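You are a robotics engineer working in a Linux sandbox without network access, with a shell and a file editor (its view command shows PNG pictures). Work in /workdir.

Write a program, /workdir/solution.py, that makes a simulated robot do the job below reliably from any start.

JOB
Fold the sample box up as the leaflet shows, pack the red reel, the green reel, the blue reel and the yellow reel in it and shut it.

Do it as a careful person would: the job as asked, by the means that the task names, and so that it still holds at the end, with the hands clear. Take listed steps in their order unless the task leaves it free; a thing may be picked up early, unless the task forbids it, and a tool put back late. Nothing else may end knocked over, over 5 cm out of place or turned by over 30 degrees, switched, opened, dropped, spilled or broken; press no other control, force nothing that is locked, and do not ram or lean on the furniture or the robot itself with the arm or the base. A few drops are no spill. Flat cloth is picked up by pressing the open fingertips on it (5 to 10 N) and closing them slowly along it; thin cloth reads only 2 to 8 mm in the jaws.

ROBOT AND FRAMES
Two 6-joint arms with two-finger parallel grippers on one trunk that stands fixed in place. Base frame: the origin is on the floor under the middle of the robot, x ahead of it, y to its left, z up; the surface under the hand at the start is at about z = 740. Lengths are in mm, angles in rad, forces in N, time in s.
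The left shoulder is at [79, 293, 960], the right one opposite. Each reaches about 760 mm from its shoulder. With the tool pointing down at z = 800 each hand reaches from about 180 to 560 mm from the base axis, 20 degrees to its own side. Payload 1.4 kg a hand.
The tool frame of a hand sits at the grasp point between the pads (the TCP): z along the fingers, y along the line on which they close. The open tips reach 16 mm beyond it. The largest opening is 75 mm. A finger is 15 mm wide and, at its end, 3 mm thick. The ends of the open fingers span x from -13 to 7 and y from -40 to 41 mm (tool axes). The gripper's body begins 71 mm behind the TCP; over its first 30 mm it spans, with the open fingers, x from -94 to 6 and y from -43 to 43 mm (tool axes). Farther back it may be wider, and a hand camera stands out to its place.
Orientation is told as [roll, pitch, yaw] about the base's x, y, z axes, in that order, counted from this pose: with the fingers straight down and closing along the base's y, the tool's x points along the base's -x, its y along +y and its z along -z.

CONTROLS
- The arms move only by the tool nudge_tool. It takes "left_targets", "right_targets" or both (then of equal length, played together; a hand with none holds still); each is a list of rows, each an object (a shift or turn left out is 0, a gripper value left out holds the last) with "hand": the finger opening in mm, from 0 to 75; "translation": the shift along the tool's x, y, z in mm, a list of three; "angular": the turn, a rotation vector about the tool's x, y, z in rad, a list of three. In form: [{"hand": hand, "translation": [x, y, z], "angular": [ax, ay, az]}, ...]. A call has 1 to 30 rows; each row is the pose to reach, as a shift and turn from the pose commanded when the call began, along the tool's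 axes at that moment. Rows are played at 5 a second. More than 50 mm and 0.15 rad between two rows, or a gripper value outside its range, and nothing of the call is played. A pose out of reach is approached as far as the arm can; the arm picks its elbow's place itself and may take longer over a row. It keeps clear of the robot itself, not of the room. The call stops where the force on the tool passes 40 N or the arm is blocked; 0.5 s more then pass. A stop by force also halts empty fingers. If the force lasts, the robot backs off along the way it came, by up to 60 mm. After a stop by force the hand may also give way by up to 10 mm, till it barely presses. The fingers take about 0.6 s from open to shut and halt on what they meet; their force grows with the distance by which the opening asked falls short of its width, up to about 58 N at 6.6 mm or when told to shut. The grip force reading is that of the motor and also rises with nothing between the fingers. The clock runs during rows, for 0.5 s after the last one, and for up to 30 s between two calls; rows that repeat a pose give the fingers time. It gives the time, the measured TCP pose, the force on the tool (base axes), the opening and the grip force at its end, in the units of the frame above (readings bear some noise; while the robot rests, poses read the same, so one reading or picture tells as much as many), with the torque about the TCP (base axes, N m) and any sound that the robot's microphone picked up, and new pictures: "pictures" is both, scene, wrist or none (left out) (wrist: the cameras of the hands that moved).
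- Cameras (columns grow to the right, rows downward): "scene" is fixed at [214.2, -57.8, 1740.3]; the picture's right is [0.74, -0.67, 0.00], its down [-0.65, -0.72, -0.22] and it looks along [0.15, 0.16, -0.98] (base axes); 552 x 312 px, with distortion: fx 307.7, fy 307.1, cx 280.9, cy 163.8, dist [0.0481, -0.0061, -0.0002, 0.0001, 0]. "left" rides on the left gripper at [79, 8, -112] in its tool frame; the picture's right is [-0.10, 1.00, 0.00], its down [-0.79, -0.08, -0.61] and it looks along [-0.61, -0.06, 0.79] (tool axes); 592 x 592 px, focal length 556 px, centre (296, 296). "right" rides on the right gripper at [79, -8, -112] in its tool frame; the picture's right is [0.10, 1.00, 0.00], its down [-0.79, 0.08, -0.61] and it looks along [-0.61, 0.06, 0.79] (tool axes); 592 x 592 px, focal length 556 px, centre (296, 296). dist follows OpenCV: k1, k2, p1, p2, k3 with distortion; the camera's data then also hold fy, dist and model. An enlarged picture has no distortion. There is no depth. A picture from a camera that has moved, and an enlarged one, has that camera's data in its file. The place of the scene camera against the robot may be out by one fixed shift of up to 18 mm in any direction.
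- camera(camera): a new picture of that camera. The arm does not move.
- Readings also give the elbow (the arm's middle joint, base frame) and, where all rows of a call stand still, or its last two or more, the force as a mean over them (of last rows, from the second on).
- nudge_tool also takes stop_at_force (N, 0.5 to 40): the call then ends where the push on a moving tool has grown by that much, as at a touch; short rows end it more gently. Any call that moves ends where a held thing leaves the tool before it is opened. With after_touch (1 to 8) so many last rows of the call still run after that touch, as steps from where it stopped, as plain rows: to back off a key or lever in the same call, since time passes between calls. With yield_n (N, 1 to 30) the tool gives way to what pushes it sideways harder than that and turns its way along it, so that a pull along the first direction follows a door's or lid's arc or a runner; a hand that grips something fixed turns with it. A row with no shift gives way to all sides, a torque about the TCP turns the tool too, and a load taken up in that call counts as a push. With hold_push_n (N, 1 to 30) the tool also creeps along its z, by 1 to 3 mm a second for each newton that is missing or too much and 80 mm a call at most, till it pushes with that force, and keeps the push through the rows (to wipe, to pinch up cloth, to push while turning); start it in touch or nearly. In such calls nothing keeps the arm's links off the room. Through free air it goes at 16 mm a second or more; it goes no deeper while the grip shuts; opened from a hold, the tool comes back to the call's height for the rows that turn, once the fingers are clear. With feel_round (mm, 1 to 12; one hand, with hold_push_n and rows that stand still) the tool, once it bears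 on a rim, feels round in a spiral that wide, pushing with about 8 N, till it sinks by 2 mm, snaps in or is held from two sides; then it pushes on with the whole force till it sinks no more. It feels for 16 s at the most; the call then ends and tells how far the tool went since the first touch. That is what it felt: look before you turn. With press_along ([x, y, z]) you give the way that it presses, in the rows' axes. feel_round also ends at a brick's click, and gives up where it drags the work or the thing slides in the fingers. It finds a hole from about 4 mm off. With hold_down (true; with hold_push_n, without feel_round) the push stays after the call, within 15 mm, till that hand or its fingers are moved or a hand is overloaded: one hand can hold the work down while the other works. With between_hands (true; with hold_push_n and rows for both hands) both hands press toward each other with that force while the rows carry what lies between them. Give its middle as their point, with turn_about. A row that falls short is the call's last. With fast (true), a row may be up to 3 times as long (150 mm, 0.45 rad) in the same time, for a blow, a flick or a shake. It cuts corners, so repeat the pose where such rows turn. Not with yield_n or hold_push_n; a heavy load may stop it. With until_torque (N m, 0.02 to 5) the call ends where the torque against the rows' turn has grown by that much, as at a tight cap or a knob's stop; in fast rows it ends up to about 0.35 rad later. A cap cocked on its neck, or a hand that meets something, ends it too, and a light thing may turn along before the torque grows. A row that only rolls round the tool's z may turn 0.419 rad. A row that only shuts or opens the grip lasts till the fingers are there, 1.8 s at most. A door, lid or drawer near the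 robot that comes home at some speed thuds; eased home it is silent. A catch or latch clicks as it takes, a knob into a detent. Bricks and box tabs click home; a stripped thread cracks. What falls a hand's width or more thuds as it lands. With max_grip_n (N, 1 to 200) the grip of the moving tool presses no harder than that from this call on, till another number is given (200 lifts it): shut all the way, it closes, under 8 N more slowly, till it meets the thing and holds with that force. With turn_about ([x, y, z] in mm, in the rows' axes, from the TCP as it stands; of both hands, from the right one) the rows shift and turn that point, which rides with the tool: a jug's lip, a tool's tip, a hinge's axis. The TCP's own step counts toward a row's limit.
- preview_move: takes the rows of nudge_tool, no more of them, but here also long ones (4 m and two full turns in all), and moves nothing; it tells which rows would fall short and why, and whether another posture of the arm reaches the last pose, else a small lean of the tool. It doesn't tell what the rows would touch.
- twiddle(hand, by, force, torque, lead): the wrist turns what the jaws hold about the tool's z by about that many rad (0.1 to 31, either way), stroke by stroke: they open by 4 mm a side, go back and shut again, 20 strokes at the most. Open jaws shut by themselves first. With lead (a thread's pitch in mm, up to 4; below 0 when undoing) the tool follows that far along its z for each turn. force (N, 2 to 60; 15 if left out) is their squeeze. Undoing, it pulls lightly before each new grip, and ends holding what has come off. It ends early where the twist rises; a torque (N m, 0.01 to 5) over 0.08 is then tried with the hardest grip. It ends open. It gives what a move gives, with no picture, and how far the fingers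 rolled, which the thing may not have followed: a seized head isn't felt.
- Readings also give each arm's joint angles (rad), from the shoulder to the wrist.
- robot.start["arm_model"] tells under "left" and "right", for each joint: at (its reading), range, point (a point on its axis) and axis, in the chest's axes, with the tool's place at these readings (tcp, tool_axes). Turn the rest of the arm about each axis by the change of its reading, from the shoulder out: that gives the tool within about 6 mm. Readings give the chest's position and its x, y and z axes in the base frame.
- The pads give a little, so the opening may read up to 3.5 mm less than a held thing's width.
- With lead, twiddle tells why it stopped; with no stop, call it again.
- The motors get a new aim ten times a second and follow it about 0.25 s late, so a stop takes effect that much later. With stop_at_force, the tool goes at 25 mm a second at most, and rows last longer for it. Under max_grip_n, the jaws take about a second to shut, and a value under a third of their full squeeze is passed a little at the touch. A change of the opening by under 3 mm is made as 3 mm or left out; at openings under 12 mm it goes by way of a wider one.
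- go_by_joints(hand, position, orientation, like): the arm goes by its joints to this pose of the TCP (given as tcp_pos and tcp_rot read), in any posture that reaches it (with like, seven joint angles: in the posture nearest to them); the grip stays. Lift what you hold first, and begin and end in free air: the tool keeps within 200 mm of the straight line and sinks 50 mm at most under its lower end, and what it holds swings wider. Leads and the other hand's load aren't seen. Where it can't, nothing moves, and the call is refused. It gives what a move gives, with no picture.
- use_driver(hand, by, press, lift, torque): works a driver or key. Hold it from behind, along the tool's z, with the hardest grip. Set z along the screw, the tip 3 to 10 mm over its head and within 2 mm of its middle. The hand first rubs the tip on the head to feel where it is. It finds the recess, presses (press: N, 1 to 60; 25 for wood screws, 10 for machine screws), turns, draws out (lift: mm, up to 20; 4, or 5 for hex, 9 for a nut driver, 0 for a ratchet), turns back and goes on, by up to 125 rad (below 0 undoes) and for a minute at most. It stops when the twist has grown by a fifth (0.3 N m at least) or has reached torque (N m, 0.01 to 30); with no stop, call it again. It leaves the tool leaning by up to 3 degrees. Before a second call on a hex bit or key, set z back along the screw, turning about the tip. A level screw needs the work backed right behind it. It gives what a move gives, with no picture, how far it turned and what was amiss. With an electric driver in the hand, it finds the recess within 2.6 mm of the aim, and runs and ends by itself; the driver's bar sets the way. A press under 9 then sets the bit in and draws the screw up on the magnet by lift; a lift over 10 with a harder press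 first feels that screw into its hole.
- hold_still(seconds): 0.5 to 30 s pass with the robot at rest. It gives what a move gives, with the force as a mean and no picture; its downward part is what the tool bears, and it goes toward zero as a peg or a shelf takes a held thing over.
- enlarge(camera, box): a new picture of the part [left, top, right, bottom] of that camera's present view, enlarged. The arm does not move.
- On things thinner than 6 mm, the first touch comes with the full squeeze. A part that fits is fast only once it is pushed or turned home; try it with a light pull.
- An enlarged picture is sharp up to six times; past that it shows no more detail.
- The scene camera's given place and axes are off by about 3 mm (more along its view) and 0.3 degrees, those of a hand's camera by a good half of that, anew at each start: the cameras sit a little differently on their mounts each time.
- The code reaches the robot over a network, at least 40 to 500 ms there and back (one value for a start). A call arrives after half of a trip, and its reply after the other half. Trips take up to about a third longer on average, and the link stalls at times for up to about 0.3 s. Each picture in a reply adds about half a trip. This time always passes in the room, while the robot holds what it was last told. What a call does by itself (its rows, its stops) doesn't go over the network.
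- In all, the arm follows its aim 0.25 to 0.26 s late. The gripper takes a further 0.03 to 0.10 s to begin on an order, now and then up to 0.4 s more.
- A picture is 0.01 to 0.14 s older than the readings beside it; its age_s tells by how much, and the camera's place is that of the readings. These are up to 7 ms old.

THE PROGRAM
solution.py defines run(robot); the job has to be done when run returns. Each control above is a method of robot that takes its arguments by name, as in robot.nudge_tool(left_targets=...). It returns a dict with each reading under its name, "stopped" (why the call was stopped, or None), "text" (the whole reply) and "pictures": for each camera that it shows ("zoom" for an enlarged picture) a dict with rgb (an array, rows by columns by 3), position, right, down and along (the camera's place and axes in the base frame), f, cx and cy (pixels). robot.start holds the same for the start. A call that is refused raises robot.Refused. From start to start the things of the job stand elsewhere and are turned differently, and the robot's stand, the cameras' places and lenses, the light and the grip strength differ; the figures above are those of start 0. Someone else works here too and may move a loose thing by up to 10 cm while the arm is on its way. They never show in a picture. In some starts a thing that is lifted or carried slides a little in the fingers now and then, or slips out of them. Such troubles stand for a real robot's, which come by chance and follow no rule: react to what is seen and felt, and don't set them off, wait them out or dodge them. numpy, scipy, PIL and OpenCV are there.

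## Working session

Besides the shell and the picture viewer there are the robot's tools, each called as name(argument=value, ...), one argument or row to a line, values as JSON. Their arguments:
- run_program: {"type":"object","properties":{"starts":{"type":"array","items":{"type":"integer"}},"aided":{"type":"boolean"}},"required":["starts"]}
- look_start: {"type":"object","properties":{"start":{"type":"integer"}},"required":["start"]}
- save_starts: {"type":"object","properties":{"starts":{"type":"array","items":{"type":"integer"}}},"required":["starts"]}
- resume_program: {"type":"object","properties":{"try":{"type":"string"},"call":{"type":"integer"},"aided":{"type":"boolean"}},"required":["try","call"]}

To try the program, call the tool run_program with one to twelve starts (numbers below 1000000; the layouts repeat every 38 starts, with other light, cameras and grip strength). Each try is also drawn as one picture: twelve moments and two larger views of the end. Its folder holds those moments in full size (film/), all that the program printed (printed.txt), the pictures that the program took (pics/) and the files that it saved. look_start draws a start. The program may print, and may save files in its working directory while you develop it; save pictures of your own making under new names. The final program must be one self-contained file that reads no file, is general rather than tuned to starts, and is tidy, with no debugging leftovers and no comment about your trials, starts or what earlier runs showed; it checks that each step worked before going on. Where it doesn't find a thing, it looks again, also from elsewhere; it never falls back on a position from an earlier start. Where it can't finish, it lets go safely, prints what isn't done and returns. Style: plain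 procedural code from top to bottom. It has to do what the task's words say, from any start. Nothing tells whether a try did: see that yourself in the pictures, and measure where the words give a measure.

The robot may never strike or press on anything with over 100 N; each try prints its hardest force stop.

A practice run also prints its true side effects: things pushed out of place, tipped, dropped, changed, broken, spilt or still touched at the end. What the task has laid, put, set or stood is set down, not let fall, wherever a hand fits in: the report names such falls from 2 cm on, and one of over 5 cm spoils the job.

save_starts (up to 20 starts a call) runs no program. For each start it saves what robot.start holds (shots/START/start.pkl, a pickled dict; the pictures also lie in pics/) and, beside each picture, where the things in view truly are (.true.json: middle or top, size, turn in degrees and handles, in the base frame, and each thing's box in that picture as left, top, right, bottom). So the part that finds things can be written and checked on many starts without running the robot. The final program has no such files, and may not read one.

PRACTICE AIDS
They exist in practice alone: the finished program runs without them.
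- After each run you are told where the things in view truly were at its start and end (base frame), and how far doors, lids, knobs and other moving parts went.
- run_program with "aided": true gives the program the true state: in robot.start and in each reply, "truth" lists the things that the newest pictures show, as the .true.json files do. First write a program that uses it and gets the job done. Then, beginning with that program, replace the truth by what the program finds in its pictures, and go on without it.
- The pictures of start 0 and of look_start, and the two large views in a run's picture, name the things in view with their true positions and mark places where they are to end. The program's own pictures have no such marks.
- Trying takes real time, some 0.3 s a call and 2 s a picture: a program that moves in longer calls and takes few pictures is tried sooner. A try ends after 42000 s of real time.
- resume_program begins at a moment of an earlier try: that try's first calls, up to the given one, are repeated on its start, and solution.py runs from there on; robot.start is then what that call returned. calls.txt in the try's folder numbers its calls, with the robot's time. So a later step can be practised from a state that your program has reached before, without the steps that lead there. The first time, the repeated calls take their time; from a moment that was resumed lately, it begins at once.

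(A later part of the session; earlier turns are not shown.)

```bash
cd /workdir; cat src/c_steps.py
```

```text
# ---------------------------------------------------------------- holding and moving the box

TIP = (4, 0, 16)
OVERVIEW = (-5, 0, 135, 0)
TRAY = np.array([200, 160])
SHOULDER_TORQUE = 12500                                      # N mm; with more the robot takes the arm for blocked
ROOM = 14                                                    # to be left round a tray


def on_panel(name, folds, at, fingers, spine, tip=(0, 0, 16), push=(0, 0, 0), jaw=None):
    """A waypoint told in the flat blank's axes and carried along by a folded panel.

    The fingers point along `fingers`, and their straight backs look as nearly as they can along `spine`.
    """
    R, shift = panel_pose(name, {**now.folds, **folds})
    z = np.array(fingers) / np.linalg.norm(fingers)
    y = np.cross(z, spine) / np.linalg.norm(np.cross(z, spine))
    return way(in_box(*(R @ at + shift)), with_box(R @ np.column_stack([np.cross(y, z), y, z])), tip, with_box(R @ push), jaw)


def landing(w, push):
    """Waypoints that touch down gently and then press."""
    return [raised(w, 6), dict(w, rows=3), dict(w, push=-UP * push)]


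def hold_down(hand, u, v, push=14, jaw=40, lean=.5):
    """Presses the box on the table with two open fingertips, leaning away from the other hand."""
    w = way(in_box(u, v, 2), with_box(facing(-1.4 * SIDE[hand], lean)), TIP, jaw=jaw)
    move(**{hand: travel(hand, raised(w, 58), 840)})
    move(step=12, **{hand: landing(w, push)})


def on_side(angle, u, h=14, jaw=0, lean=0):
    """The left hand's fingers on both faces of the left side wall, their tips h above its crease."""
    return on_panel('left side', {'left side': angle}, (u, 81.5 + h, 0), (np.sin(lean), -np.cos(lean), 0), -X, jaw=jaw)


def take_side(u, h=14, lean=0):
    angle = now.folds['left side']
    move(left=travel('left', on_side(angle, u, 75, 30, lean)))
    move(step=15, left=on_side(angle, u, h, 30, lean))
    if not 1 < grip('left', on_side(angle, u, h, 0, lean), 200) < 7:
        raise Trouble('the side wall is not between the fingers')


def let_side_go(u):
    angle = (now.folds['left side'] + 90) / 2
    move(left=[on_side(90, u), on_side(angle, u, 14, 30), on_side(angle, u, 75, 30)])


def shift_box(goal, u=-20):
    """Slides the box to a place by its left side wall, giving the trays a wide berth."""
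    x, y, _ = now.box
    take_side(u)
    move(step=10, left=on_side(90, u))
    for now.box in np.array([(x, goal[1], 0) if abs(goal[1]) > abs(y) else (goal[0], y, 0), goal], float):
        move(step=10, settle=2, left=on_side(90, u))
    let_side_go(u)


def slide_blank(hand, goal):
    """Slides and turns the blank under two fingertips that press on it near its middle."""
    def at(z):
        return way(in_box(74, SIDE[hand] * (60 if now.folds.get(hand + ' side', 0) > 5 else 105), z), with_box(facing(-SIDE[hand] * np.pi / 2, .25)), TIP, jaw=75)

    start, swing = at(2), goal[2] - now.box[2]
    move(**{hand: travel(hand, at(30), 830)})
    move(step=8, **{hand: landing(start, 16)})
    now.box = np.array(goal, float)
    end = dict(at(2), axes=turn(UP, np.clip(swing / 2, -.07, .07)) @ at(2)['axes'])      # the fingertips slip as they turn
    shift = end['at'] - start['at']
    drag = shift / max(np.linalg.norm(shift), 10) * 6 - UP * 16
    move(step=8, **{hand: [dict(start, push=drag), dict(end, push=drag, rows=12)]})
    work(hand, [end] * 2, most=22, down=16)
    move(**{hand: stay(hand, (0, 0, 0))})
    lift_off(hand)


def find_tray(hand):
    """The middle and the axes of the tray on a hand's side, told from the pair of reels that stands in it."""
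    spots = search(hand, *[colour for colour in REELS if REELS[colour][1] == hand])
    park(hand)
    along = np.subtract(*spots) / np.linalg.norm(np.subtract(*spots))
    return np.mean(spots, axis=0), np.array([along, [-along[1], along[0]]])


def leeway(boxes, place):
    """For each of some places of the box, how much room the trays would leave round it and round the finger that works there."""
    points = [(*spot, 0) for spot in place[3:]]
    for name, (_, crease, cuts) in PANELS.items():
        R, shift = panel_pose(name, now.folds)
        points += [point for point in flat_edges([crease, *cuts], 6)[0] * [1, 1, 0] @ R.T + shift if point[2] < 20]
    points = np.array([placed(np.array(points), box)[:, :2] for box in boxes])
    gaps = [(np.abs((points - middle) @ axes.T) - TRAY / 2).max(2).min(1) for middle, axes in now.trays]
    return np.min([np.full(len(boxes), ROOM), *gaps], axis=0)


def berth(place):
    """Where the box is to lie for a place: as near to the middle line as the trays allow."""
    nearest, best, farthest = place[:3]
    boxes = np.array([(x, y, 0.0) for x in (best - 18, best, best + 18) if nearest + 6 <= x <= farthest - 6 for y in range(-84, 85, 3)])
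    return boxes[np.argmax(10 * leeway(boxes, place) - np.abs(boxes[:, 1]) - np.abs(boxes[:, 0] - best) / 2)]


def is_at(place):
    """Whether the box lies straight, clear of the trays and hardly farther out than its berth."""
    (x, y, heading), goal = now.box, berth(place)
    room, best = leeway([now.box, goal], place)
    if not place[0] <= x <= place[2] or room < best - 7:
        return False
    if now.folds.get('left side', 0) < 60:
        return abs(y) < min(abs(goal[1]) + 30, 100) and abs(heading) < .12
    return max(abs(y), abs(y + 250 * heading)) < abs(goal[1]) + 14 and abs(heading) < .045


def get_ready(hand, place, look, *creases):
    """Surveys the box and brings it to a place unless it is there.

    A place is the nearest, the best and the farthest x, and any spots (u, v) that must be free for a finger.
    """
    for _ in range(6):
        near = abs(now.box[0] - place[1]) < 45 and abs(now.box[1]) < 110 and abs(now.box[2]) < .2
        views = survey(hand, look, *creases) if near else survey(hand, OVERVIEW)
        if is_at(place):
            if near:
                return views
        elif now.folds.get('left side', 0) < 60:
            slide_blank(hand, berth(place))
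        else:
            park(*{hand} - {'left'})
            shift_box(berth(place))
            park(*{'left'} - {hand})
    raise Trouble('the box does not stay in its place')


MIDDLE = (325, 350, 378)


def lay_out():
    """Finds the blank and the trays, slides the blank to the middle and calibrates the arms on it."""
    park(*HANDS)
    locate()
    now.first_x = now.first_x or now.box[0]
    calibrate(2)
    now.trays = [find_tray(hand) for hand in HANDS]
    hand = 'left' if now.box[2] > 0 else 'right'
    get_ready(hand, (*MIDDLE, *outside(side_flap('left'))), OVERVIEW)
    park(hand)
    calibrate(4)


# ---------------------------------------------------------------- side walls, wings and tuck

def flap(name, hand, hinge, inward, length, heading, leans, rolls=(-.15, -.48)):
    """A flap and how a hand gets at it: a point of its crease, the way in from there, and the leans to break and to fold it."""
    inward = np.array([*inward, 0.0])
    return SimpleNamespace(name=name, hand=hand, hinge=np.array([*hinge, CARD]), inward=inward, length=length, rolls=rolls,
                           axes=[facing(heading, lean) for lean in leans], sense=np.sign(facing(heading)[:, 1] @ inward))


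def side_flap(hand):
    return flap(hand + ' side', hand, (22, 81.5 * SIDE[hand]), (0, -SIDE[hand]), 46.6, 0, (.2, .2))


def outside(f):
    """The corners of the room that a finger needs outside a flap's edge."""
    return [(f.hinge - f.inward * (f.length + 17) + np.cross(UP, f.inward) * aside)[:2] for aside in (-14, 0, 14)]


def astride(f, finger, across, z, roll, gap, push=0, jaw=None, rows=None):
    """The open hand astride a crease, with its inner (1) or outer (-1) fingertip or their middle (0)
    so far inside the crease and over the card, rolled inwards."""
    return way(in_box(*(f.hinge + f.inward * across + UP * z)), with_box(turn(np.cross(UP, f.inward), roll) @ f.axes[0]),
               (4, finger * f.sense * (gap / 2 + 1.5), 16), push * (.18 * (jaw == 0) * with_box(f.inward) - UP), gap if jaw is None else jaw, rows)


def break_crease(f, hand):
    """One fingertip holds the blank down while the other takes the flap by its edge and lifts it."""
    out, far = -f.length - 8, np.linalg.norm((in_box(*f.hinge) - now.arms[hand].points[1])[:2])
    push = min(32, SHOULDER_TORQUE / far)
    move(**{hand: travel(hand, astride(f, 0, -10, 70, 0, 74), 840)})
    move(options=dict(max_grip_n=19), **{hand: astride(f, -1, out, 10, -.05, 74)})
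    move(step=6, **{hand: [astride(f, -1, out, -CARD - .5, -.05, 74), astride(f, -1, out, -CARD, -.05, 74, 3),
                           astride(f, 0, out + 38.5, -1.4, -.026, 74, 14)]})
    now.arms[hand].goal['jaw'] = 0
    move(**{hand: astride(f, 0, out + 42, -1.4, -.026, 74, push, 0, 4)})
    inside, ways = opening(hand) + 1.5 - f.length, []
    for angle in np.radians(np.arange(0, 51, 2.5)):
        y, z = inside + f.length * np.cos(angle), f.length * np.sin(angle) - 1.4
        roll = np.arctan2(z, y) + .01
        ways.append(astride(f, 1, inside, 0, roll, np.hypot(y, z) - 1.5, push, 0, 1))
    move(**{hand: ways})
    gap = now.arms[hand].goal['jaw'] = opening(hand)
    move(**{hand: [astride(f, 1, inside, 0, roll, gap, rows=3), astride(f, 1, inside, 8, roll, 75), astride(f, 0, -10, 60, 0, 74)]})
    now.folds[f.name] = 22


def sweep(f, upto):
    """The outer finger's pad takes the raised flap by its edge and carries it over, then its tip presses it down."""
    hand, holder, start, gap = f.hand, OTHER[f.hand], now.folds[f.name], 32

    def pad(across, z, roll):
        axes = with_box(turn(np.cross(UP, f.inward), roll) @ f.axes[1])
        return way(in_box(*(f.hinge + f.inward * across + UP * (z - CARD / 2))), axes, (4, -f.sense * gap / 2, 16), jaw=gap)

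    def on_arc(degrees):
        a, roll = np.radians(degrees), np.interp(degrees, [70, 135], f.rolls)
        out, normal = np.array([-np.cos(a), np.sin(a)]), np.array([np.sin(a), np.cos(a)])
        depth = np.interp(degrees, [50, 85], [min(f.length * np.sin(np.radians(start)) - 4, 12), 11])
        along = out if a > np.pi / 2 + roll else np.array([np.sin(roll), np.cos(roll)])
        return pad(*(out * f.length - normal * CARD / 2 - along * depth), roll)

    first, inward = on_arc(start), with_box(f.inward)
    clear = dict(first, at=first['at'] - inward * 9)
    move(step=12, **{hand: [raised(clear, 40), clear, first, dict(first, push=inward * 2)]})
    work(hand, [on_arc(a) for a in np.arange(start + 3, 70, 6)], holder, 8, least=inward * 2)
    work(hand, [on_arc(a) for a in np.r_[np.arange(max(start + 3, 72), upto, 6), upto, upto]], holder, 8)
    ease_off(hand, [on_arc(a) for a in np.arange(upto, 55, -8)] + [pad(-f.length * .6, f.length + 25, f.rolls[0])], holder)
    now.folds[f.name] = .59 * upto - 6


def raise_flap(f, place, look, hold, uptos, least):
    """Breaks a flap's crease and folds it so far over that it springs back to no less than an angle."""
    hand, other = f.hand, OTHER[f.hand]
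    for _ in range(9):
        get_ready(hand, (*place, *outside(f)), look, f.name)
        if now.folds[f.name] >= least:
            return park(hand)
        if now.folds[f.name] >= 13:
            move(**{hand: travel(hand, astride(f, 0, -10, 70, 0, 74), 840)})
            hold_down(other, *hold)
            sweep(f, uptos[int(now.folds[f.name] > 40)])
            lift_off(other)
            park(other)
        elif in_reach(hand, astride(f, 1, 68 - f.length, 0, .55, 63), .3):
            break_crease(f, hand)
        else:
            park(hand)
            break_crease(f, other)
            park(other)
    raise Trouble(f'the {f.name} does not stay up')


def raise_side(hand):
    s = SIDE[hand]
    raise_flap(side_flap(hand), MIDDLE, (-20, 55 * s, 135, 0), (12, -42 * s), (160, 166), 82)


def raise_tuck():
    f = flap('tuck', 'left', (250.7, 40), (-1, 0), 39.5, -np.pi / 2, (.65, .65), (-.1, -.1))
    raise_flap(f, (228, 255, 262), (225, 50, 110, -np.pi / 2), (140, -50, 14, 40, .7), (152, 162), 76)


def raise_wing(hand):
    s = SIDE[hand]
    f = flap(hand + ' wing', hand, (190, 76.9 * s), (0, -s), 39, 0, (.45, .2))
    raise_flap(f, (230, 260, 285), (160, 80 * s, 90, 0), (175, -38 * s), (170, 178), 87)


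# ---------------------------------------------------------------- the ears

def ear(hand, end):
    """The name of an ear; end is -1 in front and 1 behind."""
    return f"{hand} {'front' if end < 0 else 'back'} ear"


def break_ear(hand, end):
    """Pinches an ear and turns it about its crease."""
    s, name = SIDE[hand], ear(hand, end)
    upto, radius = (66, 46) if end < 0 else (60, 41)

    def at(angle, jaw, h=26):
        return on_panel(name, {name: angle}, (end * (68.2 + radius), s * (81.5 + h), 0), (0, -s, 0), -X, jaw=jaw)

    first = now.folds[name]
    while upto > 45 and not in_reach(hand, at(upto, 0)):
        upto -= 2
    move(**{hand: travel(hand, at(first, 36, 75))})
    move(step=15, **{hand: at(first, 36)})
    grip(hand, at(first, 0), 16)
    move(**{hand: [at(a, 0) for a in np.linspace(first, upto, int((upto - first) / 6))]})
    rest = upto * .53
    move(**{hand: [at(a, 0) for a in np.linspace(upto, rest + 15, 6)] + [at(rest + 5, 30), at(rest, 30, 80)]})
    now.folds[name] = upto * .47


def squeeze_ear(hand, end):
    """One finger backs the side wall while the other sweeps the ear round towards it."""
    s, name, radius = SIDE[hand], ear(hand, end), 38
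    edge, farthest = (7, 30) if end > 0 else (-19, 20)

    def at(angle, force=0, h=26, clear=0):
        a = np.radians(angle)
        inner = np.sin(a) * min(radius, farthest / max(np.cos(a), .1)) - np.interp(angle, [50, 90, 120], [10, 0, -1.5])
        gap = max(inner + 2 + clear, 15 if angle < 90 else 0)
        beyond = min(radius * np.cos(a), farthest) + 1.5 * np.sin(a)
        point = end * (68.2 + beyond), s * (81.5 + h), inner + np.interp(angle, [90, 130], [0, 4])
        push = force * np.array([-end * np.sin(a) ** .5, 0, max(0, np.cos(a))])
        return on_panel(hand + ' side', {}, point, (0, -s, 0), -X, (edge, -s * gap / 2, 16), push, gap)

    start = now.folds[name] - 18
    move(**{hand: travel(hand, at(start, 0, 75, 10))})
    move(step=15, **{hand: [at(start, 0, 26, 10)] + [at(a, 1.3, 26, np.interp(a, [110, 135], [10, 0])) for a in np.linspace(start, 165, 20)]})
    grip(hand, at(175), 12)
    move(**{hand: [at(a) for a in np.linspace(168, 78, 24)] + [at(75, 0, 80, 6)]})
    now.folds[name] = 94


def fold_ears(hand):
    s, other = SIDE[hand], OTHER[hand]
    for attempt in range(4):
        get_ready(hand, MIDDLE, (-45, 55 * s, 160, 0), hand + ' side', ear(hand, -1), ear(hand, 1))
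        ends = [end for end in (-1, 1) if now.folds[ear(hand, end)] < 80]
        if not ends or attempt == 3:
            break
        park(hand)
        hold_down(other, -5, -42 * s, 12)
        for end in ends:
            if now.folds[ear(hand, end)] < 18:
                break_ear(hand, end)
            squeeze_ear(hand, end)
        lift_off(other)
        park(other)
    park(hand)
    if ends:
        raise Trouble(f'the {ear(hand, ends[0])} does not stay in')
```

```bash
cd /workdir; cat src/c_z_front.py src/c_zz_lid.py src/d_job.py
```

```text
# ---------------------------------------------------------------- the front wall

AHEAD = (381, 387, 397)


def swung(w, pitch, shift, push, twist):
    """A waypoint carried along with the box, which is tipped nose down about its front crease and shifted."""
    R, centre = turn(with_box(Y), -np.radians(pitch)), in_box(-71.6, 0, 0)
    return way(centre + R @ (w['at'] - centre) + with_box(X) * shift, R @ w['axes'], w['tip'], with_box(push), w['jaw'],
               twist=with_box(-Y) * twist)


def break_front():
    """Takes the box by a side wall and tips it on to its nose, so that the table bends the front wall up."""
    def side(angle, h=12, jaw=0, lean=-.25):
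        return on_side(angle, -48, h, jaw, lean)

    def tipped(degrees, load=1):
        shift = max(nearest, np.interp(degrees, [5, 30, 56], [345, 395, 445])) - now.box[0]
        down, twist = np.interp(degrees, [0, 15, 30], [6, 6, 4]), np.interp(degrees, [0, 10, 25], [100, 500, 300])
        return swung(side(84), degrees, shift, load * np.array([1.5 * (15 < degrees < 56), 0, -down]), load * twist)

    nearest = np.clip(now.first_x - 20, AHEAD[1], 435)       # the front wall has to be over the table, as it was at first
    take_side(-48, 12, -.25)
    move(step=10, left=[side(84), tipped(0, 0)])
    move(left=[tipped(a) for a in np.linspace(0, 68, 24)])
    move(left=[tipped(a, np.interp(a, [34, 68], [0, .8])) for a in np.linspace(68, 0, 18)])
    now.box = berth(AHEAD)
    move(step=10, left=[side(84), side(84, jaw=30), side(84, 75, 30, 0)])


def course(keys, step):
    """Rows of numbers a step apart along the line through the key rows, measured by their first two columns."""
    keys = np.array(keys, float)
    length = np.r_[0, np.linalg.norm(np.diff(keys[:, :2], axis=0), axis=1).cumsum()]
    return np.column_stack([np.interp(np.linspace(0, length[-1], int(length[-1] / step) + 2), length, column) for column in keys.T])


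def roll_front():
    """While the left hand holds the box, the right one stands the front wall up and wipes the inner wall over."""
    def pad(u, z, jaw=40, roll=.1):
        axes = turn(Y, roll) @ facing(np.pi / 2, np.interp(u, [-154, -84], [.3, .68]))
        return way(in_box(u, -46, z), with_box(axes), (4, jaw / 2, 16), jaw=jaw)

    def behind(angle, back=0, up=0):
        depth, roll, a = np.interp(angle, [45, 90], [13, 24]), np.interp(angle, [50, 90], [-.1, .1]), np.radians(angle)
        return pad(-73 - 102 * np.cos(a) - depth * np.tan(roll) - back, 1.4 + 102 * np.sin(a) - depth + up, 40, roll)

    rest = now.folds['front']
    wipe = [(-72, 80, 40), (-62, 79, 40), (-53, 73, 40), (-47, 63, 40), (-44, 53, 40), (-43, 44, 25), (-43, 38, 15)]
    take_side(10)
    move(step=10, left=[dict(on_side(92, 10), push=-UP * push) for push in (5, 16)])
    move(step=12, options=dict(max_grip_n=200), right=travel('right', behind(rest, 9, 50)) + [behind(rest, 9), behind(rest)])
    work('right', [behind(angle) for angle in np.linspace(rest + 3, 90, 12)], 'left', 6)
    work('right', [pad(*row) for row in course(wipe, 3.5)], 'left')
    move(right=stay('right', -UP * 6), left=stay('left', -UP * 10))
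    now.folds['left side'] = 88
    let_side_go(10)


def pinch(angle, roll=.12, clear=0, up=0, push=0, shut=False):
    """The left hand astride the front wall, with its far fingertip on the inner wall."""
    a = np.radians(angle)
    u, z = -66 + 35 * np.cos(a) + 1.5 * np.sin(a), 51.5 - 35 * np.sin(a) + 1.5 * np.cos(a)
    jaw = (u + 73.5) * np.cos(roll) + (50 - z) * np.sin(roll) + clear
    axes = with_box(turn(Y, roll) @ facing(-np.pi / 2, .55))
    return way(in_box(u, 42, z + up), axes, (6, jaw / 2, 16), -UP * push, 0 if shut else jaw)


def turn_inner_down():
    """The left hand's far fingertip takes the inner wall over from the right hand and turns it down."""
    move(step=12, options=dict(max_grip_n=25), left=travel('left', pinch(22, 0, 16, 40), 860) + [pinch(22, 0, 16)])
    move(left=[pinch(a, .05, 12, push=np.interp(a, [22, 30], [0, 4])) for a in (26, 30, 34)], right=stay('right', -UP * 2))
    lift_off('right', 60)
    park('right')
    for a in np.arange(38, 84, 6):
        move(left=pinch(a, .12, np.interp(a, [34, 52], [12, 0]), push=4))


def set_tabs():
    """A rolling pinch drives the inner wall down, harder and harder till its tabs click into their slots."""
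    for force, push in (25, 7), (35, 13), (45, 19), (55, 25):
        grip('left', pinch(90, push=4), force)
        for roll in .2, .28, .36:
            move(left=dict(pinch(90, roll, up=-(roll - .12) * 12, push=push, shut=True), rows=3))
        if 'click' in now.sounds:
            break
    move(left=[pinch(90, .12, shut=True), pinch(90, 0, 25), pinch(90, 0, 25, 70)])


def press_top():
    """Presses the rolled top of the front wall level."""
    def top(z, push=0):
        return way(in_box(-68, 0, z), with_box(facing(0, .05)), (0, 0, 16), -UP * push, 60)

    move(left=travel('left', top(70), 850))
    move(step=6, left=[top(52), top(52, 20), top(52, 20)])
    move(left=[top(52), top(80)])


LOCKED = {'front': 90, 'top': 88, 'inner': 92, 'left side': 90, 'right side': 90, 'left front ear': 90, 'right front ear': 90}


def close_front():
    for _ in range(3):
        if 'click' in now.sounds:
            break
        get_ready('left', (325, 376, 397) if now.folds.get('front', 0) < 15 else AHEAD, (-100, 30, 150, 0), 'left side', 'front')
        if now.folds['front'] < 15:
            break_front()
            now.folds['front'] = 30
        else:
            roll_front()
            turn_inner_down()
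            set_tabs()
    if 'click' not in now.sounds:
        raise Trouble('the tabs have not clicked')
    now.folds.update(LOCKED)
    survey('left', OVERVIEW)
    press_top()


# ---------------------------------------------------------------- the lid

LID_LOOK = (20, 48, 220, -1.15, .4)
AJAR = {'back': 87, 'lid': 75}                               # hides whatever the lid may hide once it has been brought over


def break_back():
    """Takes the lid by a wing and stands it up once, while the other hand holds the box down."""
    def wing(back, jaw=0, h=26):
        R, shift = panel_pose('left wing', {**now.folds, 'back': back})
        return way(in_box(*(R @ [175, 76.9 + h, 0] + shift)), with_box(facing(0, np.interp(back, [0, 85], [.2, 1.1]))), (-2, 0, 4), jaw=jaw)

    start = now.folds['back']
    park('left')
    hold_down('right', -10, -24, 20, 24, .7)
    move(left=travel('left', wing(start, 40, 66), 815))
    move(step=12, left=wing(start, 40))
    grip('left', wing(start), 8)
    now.folds['back'] = 36
    work('left', [wing(angle) for angle in np.arange(start + 4, 89, 4)], 'right', 5)
    ease_off('left', [wing(angle) for angle in np.arange(84, 38, -4)], 'right')
    move(left=[wing(38, 30), wing(38, 30, 85)])
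    lift_off('right')
    park('right')


def raise_lid():
    now.folds['lid'] = 0
    for _ in range(3):
        if now.folds.setdefault('back', 0) <= 22:
            get_ready('left', (345, 358, 364), OVERVIEW)
            break_back()
        survey('left', LID_LOOK, 'back')
        if now.folds['back'] > 22:
            return park('left')
    raise Trouble('the lid does not stay up')


def behind_lid(back, lid, clear=0, up=0):
    """The left hand's far pad behind the lid's far end."""
    R, shift = panel_pose('lid', {'back': back, 'lid': lid})
    angle = back + lid
    down = R @ [-20, 0, 0] if angle > 90 else np.array([0, 0, -np.interp(angle, [45, 80], [14, 20])])
    axes = with_box(facing(np.interp(angle, [30, 60], [-1.45, -np.pi / 2]), np.interp(angle, [30, 80], [.95, .65])))
    return way(in_box(*(R @ [250.7, 30, -CARD / 2] + shift + down + [clear, 0, up])), axes, (4, 31, 16), jaw=62)


def over_corner(lid, tuck, up=0, inside=35):
    """The left hand's far fingertip on the lid, so far from its end, and the near one on the tuck."""
    folds = {'back': 90, 'lid': lid, 'tuck': tuck}
    far, near = (R @ [250.7 + along, 34, -CARD / 2] + shift
                 for along, (R, shift) in ((-inside, panel_pose('lid', folds)), (25, panel_pose('tuck', folds))))
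    du, _, dz = far - near - UP * up
    jaw = np.hypot(du, dz)
    return way(in_box(*near) + UP * up, with_box(turn(Y, -np.arctan2(dz, du)) @ facing(-np.pi / 2, .7)), (4, -jaw / 2, 16), jaw=jaw)


def on_lid(lid, up=0):
    """The left hand's far fingertip on the lid, with the near one clear of the front wall."""
    R, shift = panel_pose('lid', {'back': 90, 'lid': lid})
    axes = with_box(turn(Y, .12) @ facing(-np.pi / 2, .65))
    return way(in_box(*(R @ [250.7 - 35, 34, -CARD / 2] + shift + UP * up)), axes, (4, 33, 16), jaw=66)


def stop(u, v=-8, z=36):
    """The right hand's shut fingers beside the box, leaning away from its middle."""
    roll = np.clip(u / 150, -.5, .42) * np.interp(v, [-110, -30], [.6, 1])
    return way(in_box(u, v, z), with_box(turn(Y, roll) @ facing(np.pi / 2, .75)), (4, np.sign(u) * 3, 16), jaw=0)


def push_lid(ways, most, backed=False):
    """Takes the left hand through waypoints; where the right one backs the box, they follow as far as that one gives way."""
    for w in ways:
        for _ in range(3):
            paths = dict(left=dict(w, push=needed_push('left', most)))
            if backed:
                paths['right'] = dict(stop(73), push=needed_push('right', most))
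                paths['left']['at'] = w['at'] - with_box(X) * np.clip(lag('right') @ with_box(X), -8, 0)
            move(**paths)
            if np.linalg.norm(lag('left')) < 4:
                break
        if np.linalg.norm(lag('left')) > 24:
            raise Trouble('the lid has caught on something')


def swing_lid():
    """The left hand brings the lid over, while the right one keeps the box from sliding."""
    back, lid = now.folds['back'], now.folds['lid']
    path = [behind_lid(min(90, angle - lid), max(lid, angle - 90)) for angle in np.arange(back + lid + 3, 155, 3)]
    early = max(0, len(path) - 8)
    grip('right', now.arms['right'].goal, 15)
    if early:
        move(step=12, right=travel('right', stop(-83, z=70), 850) + [stop(-83), stop(-75)])
    move(step=15, left=travel('left', behind_lid(back, lid, 14, 40), 930) + [behind_lid(back, lid, 14), behind_lid(back, lid)])
    now.folds.update(AJAR)
    push_lid(path[:early], 4)
    move(right=[stop(-80, -12), stop(-83, -60, 45), stop(-80, -110, 70)] if early else travel('right', stop(0, -130, 90), 850))
    push_lid(path[early:], 4)


def tuck_in():
    """The right hand backs the box while the left one turns the tuck in and takes it down behind the inner wall."""
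    move(step=20, right=[stop(90, -110, 70), stop(90, z=45)])
    move(step=5, right=[stop(81), stop(73)])
    rest = min(now.folds['tuck'], 70)
    push_lid([over_corner(66, rest, 7, inside) for inside in (22, 27, 31, 35)], 4)
    push_lid([over_corner(66, angle) for angle in np.linspace(rest, 108, 8)], 12, True)
    push_lid([over_corner(angle, 108) for angle in (68, 70, 72, 74, 76, 78)], 12, True)
    push = UP * min(-3, now.arms['left'].goal['push'][2] - 1)
    move(left=[dict(w, push=push, rows=4) for w in (over_corner(78, 90, 5), over_corner(80, 72, 10), on_lid(84))],
         right=dict(stop(73), rows=4))
    move(right=[stop(88), stop(90, -110, 70)])
    park('right')


def press_lid(start, push):
    """Presses the lid down flush and lets it go slowly."""
    push_lid([on_lid(angle) for angle in [*np.arange(start + 2, 90, 2), 90, 90]], 10)
    move(left=[dict(on_lid(90), push=now.arms['left'].goal['push'] - UP * push, rows=3), dict(on_lid(90), rows=6)])
    move(step=3, left=on_lid(90, 20))
    lift_off('left', 50)


def read_lid(views, creases):
    """Sets the back wall and the lid to the state that fits the pictures best: open if reels show, else held by the tuck."""
    if max(len(spot_reels(view)) for view in views) > 1:
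        states = [dict(back=back, lid=lid) for back in range(24, 60, 3) for lid in range(0, 60, 2)]
        names, slack = [name for name in PANELS if hangs_on(name, creases)], [0]
    else:
        states = [dict(back=87, lid=lid) for lid in range(73, 98, 2)]
        names, slack = panels_without(()), [(x, 0, heading) for x in range(-18, 11, 2) for heading in np.radians(range(-2, 3))]
    scores = np.array([support(views, names, state, ('top', 'lid', 'tuck', 'right wing'), slack) for state in states])
    if scores.max() < np.median(scores) + 6:
        return False
    now.folds.update(states[scores.argmax()])
    return True


def shut_lid():
    place = 364, 371, 379
    for attempt in range(8):
        if now.folds['lid'] < 15:
            get_ready('left', place, OVERVIEW)
        else:
            survey('left', LID_LOOK, 'back', 'lid', read=read_lid)
        park('left')
        angle = now.folds['back'] + now.folds['lid']
        if angle > 176:
            return
        if angle < 150 and not is_at(place):
            shift_box(berth(place), -50)
        elif angle < 166:
            swing_lid()
            tuck_in()
            press_lid(84, 0)
        else:
            move(step=10, left=travel('left', on_lid(angle - 90, 25), 860) + [on_lid(angle - 90)])
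            now.folds.update(AJAR)
            press_lid(angle - 90, 2 * attempt)
        park('left')
    raise Trouble('the lid does not stay shut')


# ---------------------------------------------------------------- the job

JOB = [('lay the blank ready', lay_out),
       ('fold the left side up', raise_side, 'left'),
       ('fold the right side up', raise_side, 'right'),
       ('fold the left ears in', fold_ears, 'left'),
       ('fold the right ears in', fold_ears, 'right'),
       ('roll the front wall over', close_front),
       ('fold the tuck up', raise_tuck),
       ('fold the left wing up', raise_wing, 'left'),
       ('fold the right wing up', raise_wing, 'right'),
       ('crease the back wall', raise_lid),
       *[(f'pack the {colour} reel', pack, colour) for colour in REELS],
       ('shut the lid', shut_lid)]


def attempt(what, step, *arguments):
    """Does a step, letting go and starting it over after any trouble; tells whether it is done."""
    for _ in range(3):
        try:
            step(*arguments)
            return True
        except Trouble as trouble:
            print(f'Trying to {what}: {trouble}.')
        try:
            let_go()
        except Trouble as trouble:
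            print(f'Letting go: {trouble}.')
    return False


def run(robot):
    set_up(robot)
    for done, task in enumerate(JOB):
        if not attempt(*task):
            print('Not done:', ', '.join(what for what, *_ in JOB[done:]) + '.')
            return
    print('The box is folded, packed and shut.')
```

```bash
cd /workdir; cat src/y_aid.py; cat lg.sh; cat dev/sub.py
```

```text
# ================================================================ development aids
import pickle, os, time
np.set_printoptions(precision=2, suppress=True, linewidth=190)
NAMES = {'inner wall': 'inner', 'wall top': 'top', 'front wall': 'front', 'back wall': 'back', 'left lid wing': 'left wing', 'right lid wing': 'right wing', 'lid flap': 'tuck'}
_call = call
now.count = 0; now.truth = []; now.shots = []
MOCK = bool(os.environ.get('MOCK'))
import builtins
def print(*a, **k):
    if MOCK or not QUIET or str(a[0]).startswith(('Trying', 'Not done', 'The box', 'Letting')): builtins.print(*a, **k)
    if not MOCK:
        with open('log.txt', 'a') as f: builtins.print(*a, file=f, **k)
QUIET = False
def call(control, **a):
    r = _call(control, **a); now.count += 1
    if r.get('truth'): now.truth = list({**{t['name']: t for t in now.truth}, **{t['name']: t for t in r['truth']}}.values())
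    odd = [l for l in r['text'].split('\n') if not l.startswith(('left_', 'right_', 'chest', 't:', 'left joints', 'right joints', 'stops so far')) and l.strip()]
    if odd and control == 'nudge_tool': print('   TEXT', now.count, odd)
    return r
def note(*a):
    if not MOCK: print('  .', *a)
def true_box():
    if MOCK and now.box is not None: return now.box
    for t in now.truth:
        if t['name'] == 'sample box': return np.array([t['centre'][0], t['centre'][1], np.radians((t['yaw'] + 180) % 180 - 90)])
    return now.box
def true_folds():
    out = {}
    for t in now.truth:
        if 'now' in t and t['name'].startswith('sample box '):
            n = t['name'][11:]; out['tuck' if 'tuck' in n else NAMES.get(n, n)] = t['now']
    return out
def scene(): call('camera', camera='scene')
def zoom(u=0, v=0, size=200):
    c = call('camera', camera='scene')['pictures']['scene']; d = (in_box(u, v, 20) - c['position']) @ np.column_stack([c['right'], c['down'], c['along']])
    x, y = c['f'] * d[:2] / d[2] + [c['cx'], c['cy']]; k = size * c['f'] / d[2]
    return call('enlarge', camera='scene', box=[int(max(0, x - k * 1.3)), int(max(0, y - k * .75)), int(x + k * 1.3), int(y + k * .75)])['pictures']['zoom']
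def state(tag, *hands, look=True):
    if MOCK: return
    if look: scene()
    s = f'{tag} #{now.count}'
    for h in hands:
        w = now.arms[h].goal; p, R = tool_pose(h)
        s += f" {h[0]} e{(turn(UP, now.box[2]).T @ (p + R @ w['tip'] - w['at'])).round().astype(int).tolist()} F{np.round(now.reply[h + '_force']).astype(int).tolist()} o{opening(h)} g{now.reply[h + '_grasp_force']:.0f}".replace(', ', ',')
    b = [t for t in now.truth if t['name'] == 'sample box']
    if b: s += f" | {b[0]['centre'][0]:.0f},{b[0]['centre'][1]:.0f},{b[0]['centre'][2]:.0f} y{b[0]['yaw'] + 90:.0f} t{b[0]['tilt']}"
    seen = vars(now).setdefault('shown', {}); new = {n: a for n, a in true_folds().items() if abs(a - seen.get(n, 0)) > 1.5}; seen.update(new)
    s += ' ' + ' '.join((''.join(w[0] for w in n.split()) if ' ' in n else n) + f'={a:.0f}' for n, a in sorted(new.items()))
    print(s)
def save(name):
    if MOCK: return
    pickle.dump({k: v for k, v in vars(now).items() if k not in ('robot', 'shots')}, open(f'ck{now.count}.pkl', 'wb'))
def restore(robot, path):
    vars(now).update(pickle.load(open(path if '/' in path else f'/workdir/ck/{path}.pkl', 'rb'))); now.robot = robot
    for a in now.arms.values(): a.load_from = None; a.limits[2, 0] = LEAST_ELBOW
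    if MOCK: robot.adopt(now)
    elif abs(robot.start['t'] - now.reply['t']) > .8: print('RESUME MISMATCH', robot.start['t'], now.reply['t'])
short = lambda n: ''.join(w[0] for w in n.split()) if ' ' in n else n
def wrap(name, after=None, before=None):
    f = globals()[name]
    def g(*a, **k):
        if before: before(*a, **k)
        r = f(*a, **k)
        if after: after(r, *a, **k)
        return r
    globals()[name] = g
def boxerr():
    e = (now.box - true_box()) * [1, 1, 57.3]; return f"{now.box[0]:.0f},{now.box[1]:.0f},{now.box[2] * 57.3:.0f} err {e[0]:.1f},{e[1]:.1f},{e[2]:.1f}"
def after_survey(r, hand, look, *creases, **k):
    t = true_folds(); print(f'  see #{now.count}', hand[0], boxerr(), ' '.join(f"{short(n)}={now.folds[n]:.0f}({t.get(n, np.nan):.0f})" for n in creases), len(r))
    pickle.dump(dict(views=[{k: x for k, x in v.items() if k != 'maps'} for v in r], creases=creases, folds=now.before, true=t, box=true_box(), after=(now.box, dict(now.folds))), open(f'survey{now.count}.pkl', 'wb'))
    for n in creases:
        if n in t and abs(now.folds[n] - t[n]) > 5 and t[n] > -5:
            print('  WRONG', n)
            if CHEAT: now.folds[n] = t[n]
CHEAT = False
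def before_step(what, *a):
    now.step = [j[0] for j in JOB].index(what); print(f'== {now.step} {what} #{now.count}'); save('')
def resume(robot, path, first=None, last=99):
    restore(robot, path)
    for task in JOB[now.step if first is None else first:last + 1]:
        if not attempt(*task): return print('FAILED')
wrap('attempt', before=before_step)
if not MOCK:
    wrap('survey', after_survey, lambda *a, **k: vars(now).update(before=dict(now.folds), truth=[]))
    wrap('locate', lambda r: print('  locate', boxerr()))
    wrap('place_box', lambda r, *a: r or print('  no fit', now.count))
    wrap('read_creases', lambda r, v, n: r or print('  no angle', n, now.count))
    wrap('read_lid', lambda r, v, n: r or print('  no lid', now.count))
    wrap('match_outline', lambda r, *a: r or print('  no match', now.count))
    wrap('find_tray', lambda r, h: print('  tray', r[0].round(), [t['centre'][:2] for t in now.truth if 'tray' in t['name']]))
    wrap('fit_errors', lambda r, *a: setattr(now, 'misses', r))
    wrap('calibrate', lambda r, h: print('  cal', len(now.misses), round(max(now.misses), 2), boxerr()))
else:
    import sys
    def match_outline(*a): return True
    def fit_errors(*a): return [0]
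    def locate(): now.box = true_box()
    study = lambda hand: shoot(hand); read_lid = lambda v, c: now.folds.update(back=87, lid=92) or True; read_creases = lambda v, c: [now.folds.setdefault(n, 0) for n in c] or True
    def place_box(view, *a):
        if os.environ.get('OFF'):
            e = np.array(eval(os.environ['OFF'])); p = vars(now).get('place')
            if p and is_at(p): now.box = np.array([p[1 + int(e[0])], berth(p)[1] + e[1] * 13, e[2] * .041])
        view['box'] = now.box
        return True
    wrap('get_ready', before=lambda h, p, *a: setattr(now, 'place', p))
    wrap('set_tabs', lambda r: setattr(now, 'sounds', 'click'))
    now.put = {}
    wrap('put', lambda r, hand, u, v: now.put.update({c: (u, v) for c in REELS if REELS[c][2] == (u, v)}))

_leaning = leaning
def leaning(arm, w, q, lo, hi):
    r = _leaning(arm, w, q, lo, hi); p, R = true_pose(arm, r[0]); a = np.linalg.norm(vector(R @ w['axes'].T))
    if a > .03 and vars(now).get('leant') != now.count: now.leant = now.count; print('   lean', now.count, round(a, 2), r[1], w['at'].round(), r[0])
    return r

def room(hand, w):
    arm = now.arms[hand]; p = w['at'] - w['axes'] @ w['tip']; q = posture(hand, p, w['axes']); q, miss = inverse(arm, p, w['axes'], q)
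    r = np.minimum(q - arm.limits[:, 0], arm.limits[:, 1] - q)
    return f'{r.min():5.2f}j{r.argmin()}' if miss < 1 else '  far  '
if MOCK:
    lag = lambda hand: np.zeros(3)
    needed_push = lambda hand, most: np.zeros(3)
    if os.environ.get('NOPUSH'): STIFFNESS = STIFFNESS * 1000

def tab(tag, *hands):
    if MOCK: return
    f = {}
    for c in ('scene', 'right', 'left'):
        call('camera', camera=c); f.update(true_folds())
        if c == 'scene': state(tag, *hands, look=False)
        if {'front', 'top', 'inner'} <= set(f): break
    if {'front', 'top', 'inner'} <= set(f):
        R, s = panel_pose('inner', f); print('      f/t/i', f['front'], f['top'], f['inner'], 'tab', (R @ [-173.9, 0, 0] + s)[[0, 2]].round(1))
    else: print(f)

RECT = {'base': (-71.6, 71.5, -81.5, 81.5), 'front': (-119.7, -71.6, -81.8, 81.8), 'top': (-126.4, -119.7, -78.2, 78.2), 'inner': (-171, -126.4, -77, 77),
        'back': (71.5, 119.6, -80.8, 80.8), 'lid': (119.6, 250.7, -76.9, 76.9), 'tuck': (250.7, 290.2, -65, 65), 'left side': (-68.2, 68.2, 81.5, 128.1),
        'left front ear': (-127, -68.2, 84, 126.4), 'left back ear': (68.2, 122.6, 84, 126.4), 'left wing': (150, 235, 76.9, 115.8)}
RECT.update({n.replace('left', 'right'): (a, b, -d, -c) for n, (a, b, c, d) in RECT.items() if 'left' in n})
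def hull_points(o):
    t = np.linspace(0, 1, 39)[:, None]; out = []
    for s in 1, -1:
        a = np.array([[7, o / 2, 16], [7, o / 2 + 3, 16], [-8, o / 2 + 3, 16], [-8, o / 2, 16]]); b = np.array([[7, o / 2, -60], [7, o / 2 + 27, -60], [-80, o / 2 + 27, -60], [-80, o / 2, -60]])
        for i in range(4):
            for k in np.linspace(0, 1, 7)[:-1]:
                out.append(((a[i] * (1 - k) + a[(i + 1) % 4] * k) * (1 - t) + (b[i] * (1 - k) + b[(i + 1) % 4] * k) * t) * [1, s, 1])
    g = lambda x, y, z: np.stack(np.meshgrid(x, y, z), -1).reshape(-1, 3)
    w = max(o / 2 + 27, 43)
    out += [g(np.linspace(-94, 7, 18), np.linspace(-w, w, 18), [-62, -75]), g([-60, -30, 7], np.linspace(-65, 65, 20), [-80, -100]), g(np.linspace(60, 100, 8), np.linspace(-30, 30, 10), [-105, -125])]
    return np.concatenate(out)
def clearance(p, R, o, folds, limit=12):
    P = (hull_points(o) @ R.T + p - in_box(0, 0, 0)) @ turn(UP, now.box[2]); H = hull_points(o); out = {}
    for n, (a, b, c, d) in RECT.items():
        Q, s = panel_pose(n, folds); L = (P - s) @ Q
        e = np.abs(L - [(a + b) / 2, (c + d) / 2, 0]) - [(b - a) / 2, (d - c) / 2, 1.4]
        dist = np.linalg.norm(e.clip(0), axis=1) + e.max(1).clip(max=0)
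        if dist.min() < limit: out[n] = f'{dist.min():.0f}@{H[dist.argmin()].round().astype(int).tolist()}'.replace(' ', '')
    if P[:, 2].min() < limit: out['table'] = f'{P[:, 2].min():.0f}'
    return out
def clear_way(w, folds, o=None, limit=12): return clearance(w['at'] - w['axes'] @ w['tip'], w['axes'], w['jaw'] if o is None else o, {**now.folds, **folds}, limit)

_shoot = shoot
def shoot(hand):
    v = _shoot(hand)
    if not MOCK:
        now.shots.append(dict(view=v, arms=pickle.loads(pickle.dumps(now.arms)), box=now.box, folds=dict(now.folds), truth=now.truth, first_x=now.first_x, trays=now.trays, count=now.count, caller=[f.name for f in __import__('traceback').extract_stack()[-8:]]))
        pickle.dump(now.shots.pop(), open(f'view{now.count}.pkl', 'wb'))
    return v
if MOCK:
    def spot_reels(view):
        r = [np.array(t['centre'][:2]) for f in ('scene', 'left', 'right') for t in __import__('json').load(open(f"/workdir/shots/{__import__('sys').argv[1]}/pics/000_{f}.true.json"))['things'] if t['name'] == 'reel']
        r = sorted({tuple(p) for p in r}, key=lambda p: -p[1])
        return {c: in_box(*now.put[c], 0)[:2] if c in now.put else np.array(p) for c, p in zip(REELS, r)}
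    _grip = grip
    def grip(hand, w, force):
        o = _grip(hand, w, force)
        if w['tip'][2] == 16 and abs(w['at'][2] - 749) < .1: o = now.reply[hand + '_opening'] = now.arms[hand].goal['jaw'] = 53
        return o
def restore_view(robot, path):
    v = pickle.load(open(path, 'rb')); now.robot, now.reply = robot, robot.start
    now.arms, now.box, now.folds, now.count, now.truth, now.first_x = v['arms'], v['box'], v['folds'], v['count'], v['truth'], v.get('first_x') or v['box'][0]
    for a in now.arms.values(): a.load_from = None; a.limits[2, 0] = LEAST_ELBOW
    now.trays = v.get('trays', [])
    if MOCK: robot.adopt(now)
def trace(*hands, cams=('scene',), every=1):
    """state after each move"""
    global move
    plain = vars(trace).setdefault('plain', move)
    def traced(**k):
        try: plain(**k)
        finally:
            trace.n += 1
            if not MOCK and trace.n % every == 0:
                for c in cams: call('camera', camera=c)
                state('   ', *hands, look=False)
    trace.n = 0; move = traced if hands else plain
def after(robot, run, n):
    """resumes right after the survey that ended at call n"""
    restore_view(robot, f'/workdir/runs/{run}/view{n}.pkl'); s = pickle.load(open(f'/workdir/runs/{run}/survey{n}.pkl', 'rb'))
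    now.box, now.folds = s.get('after', (np.mean([v['box'] for v in s['views']], axis=0), {**now.folds, **{c: s['true'][c] for c in s['creases']}}))

def tip(panel='tuck', chain=('back', 'lid', 'tuck'), end=290.2):
    if MOCK: return
    now.truth = []
    for c in 'scene', 'left', 'right':
        call('camera', camera=c); f = true_folds()
        if set(chain) <= set(f): break
    state('  ', 'left', 'right', look=False)
    R, s = panel_pose(panel, f); print('       ', [f.get(k) for k in chain], 'tip', (R @ [end, 0, 0] + s)[[0, 2]].round(1), 'push', now.arms['left'].goal['push'].round(1))
def tabtip(): tip('inner', ('front', 'top', 'inner'), -173.9)
#!/bin/bash
# lg.sh run from-pattern [lines]
sed -n "/$2/,\$p" /workdir/runs/$1/log.txt | grep -v "\['stops so far[^']*'\]" | sed "s/'stops so far[^']*', //; s/; the commanded pose is now the measured one//" | cut -c1-${4:-170} | head -${3:-40}
def sub(p,*pairs):
    p='/workdir/src/'+p;s=open(p).read()
    for a,b in pairs:
        assert s.count(a)==1,(p,a,s.count(a))
        s=s.replace(a,b)
    open(p,'w').write(s)
```

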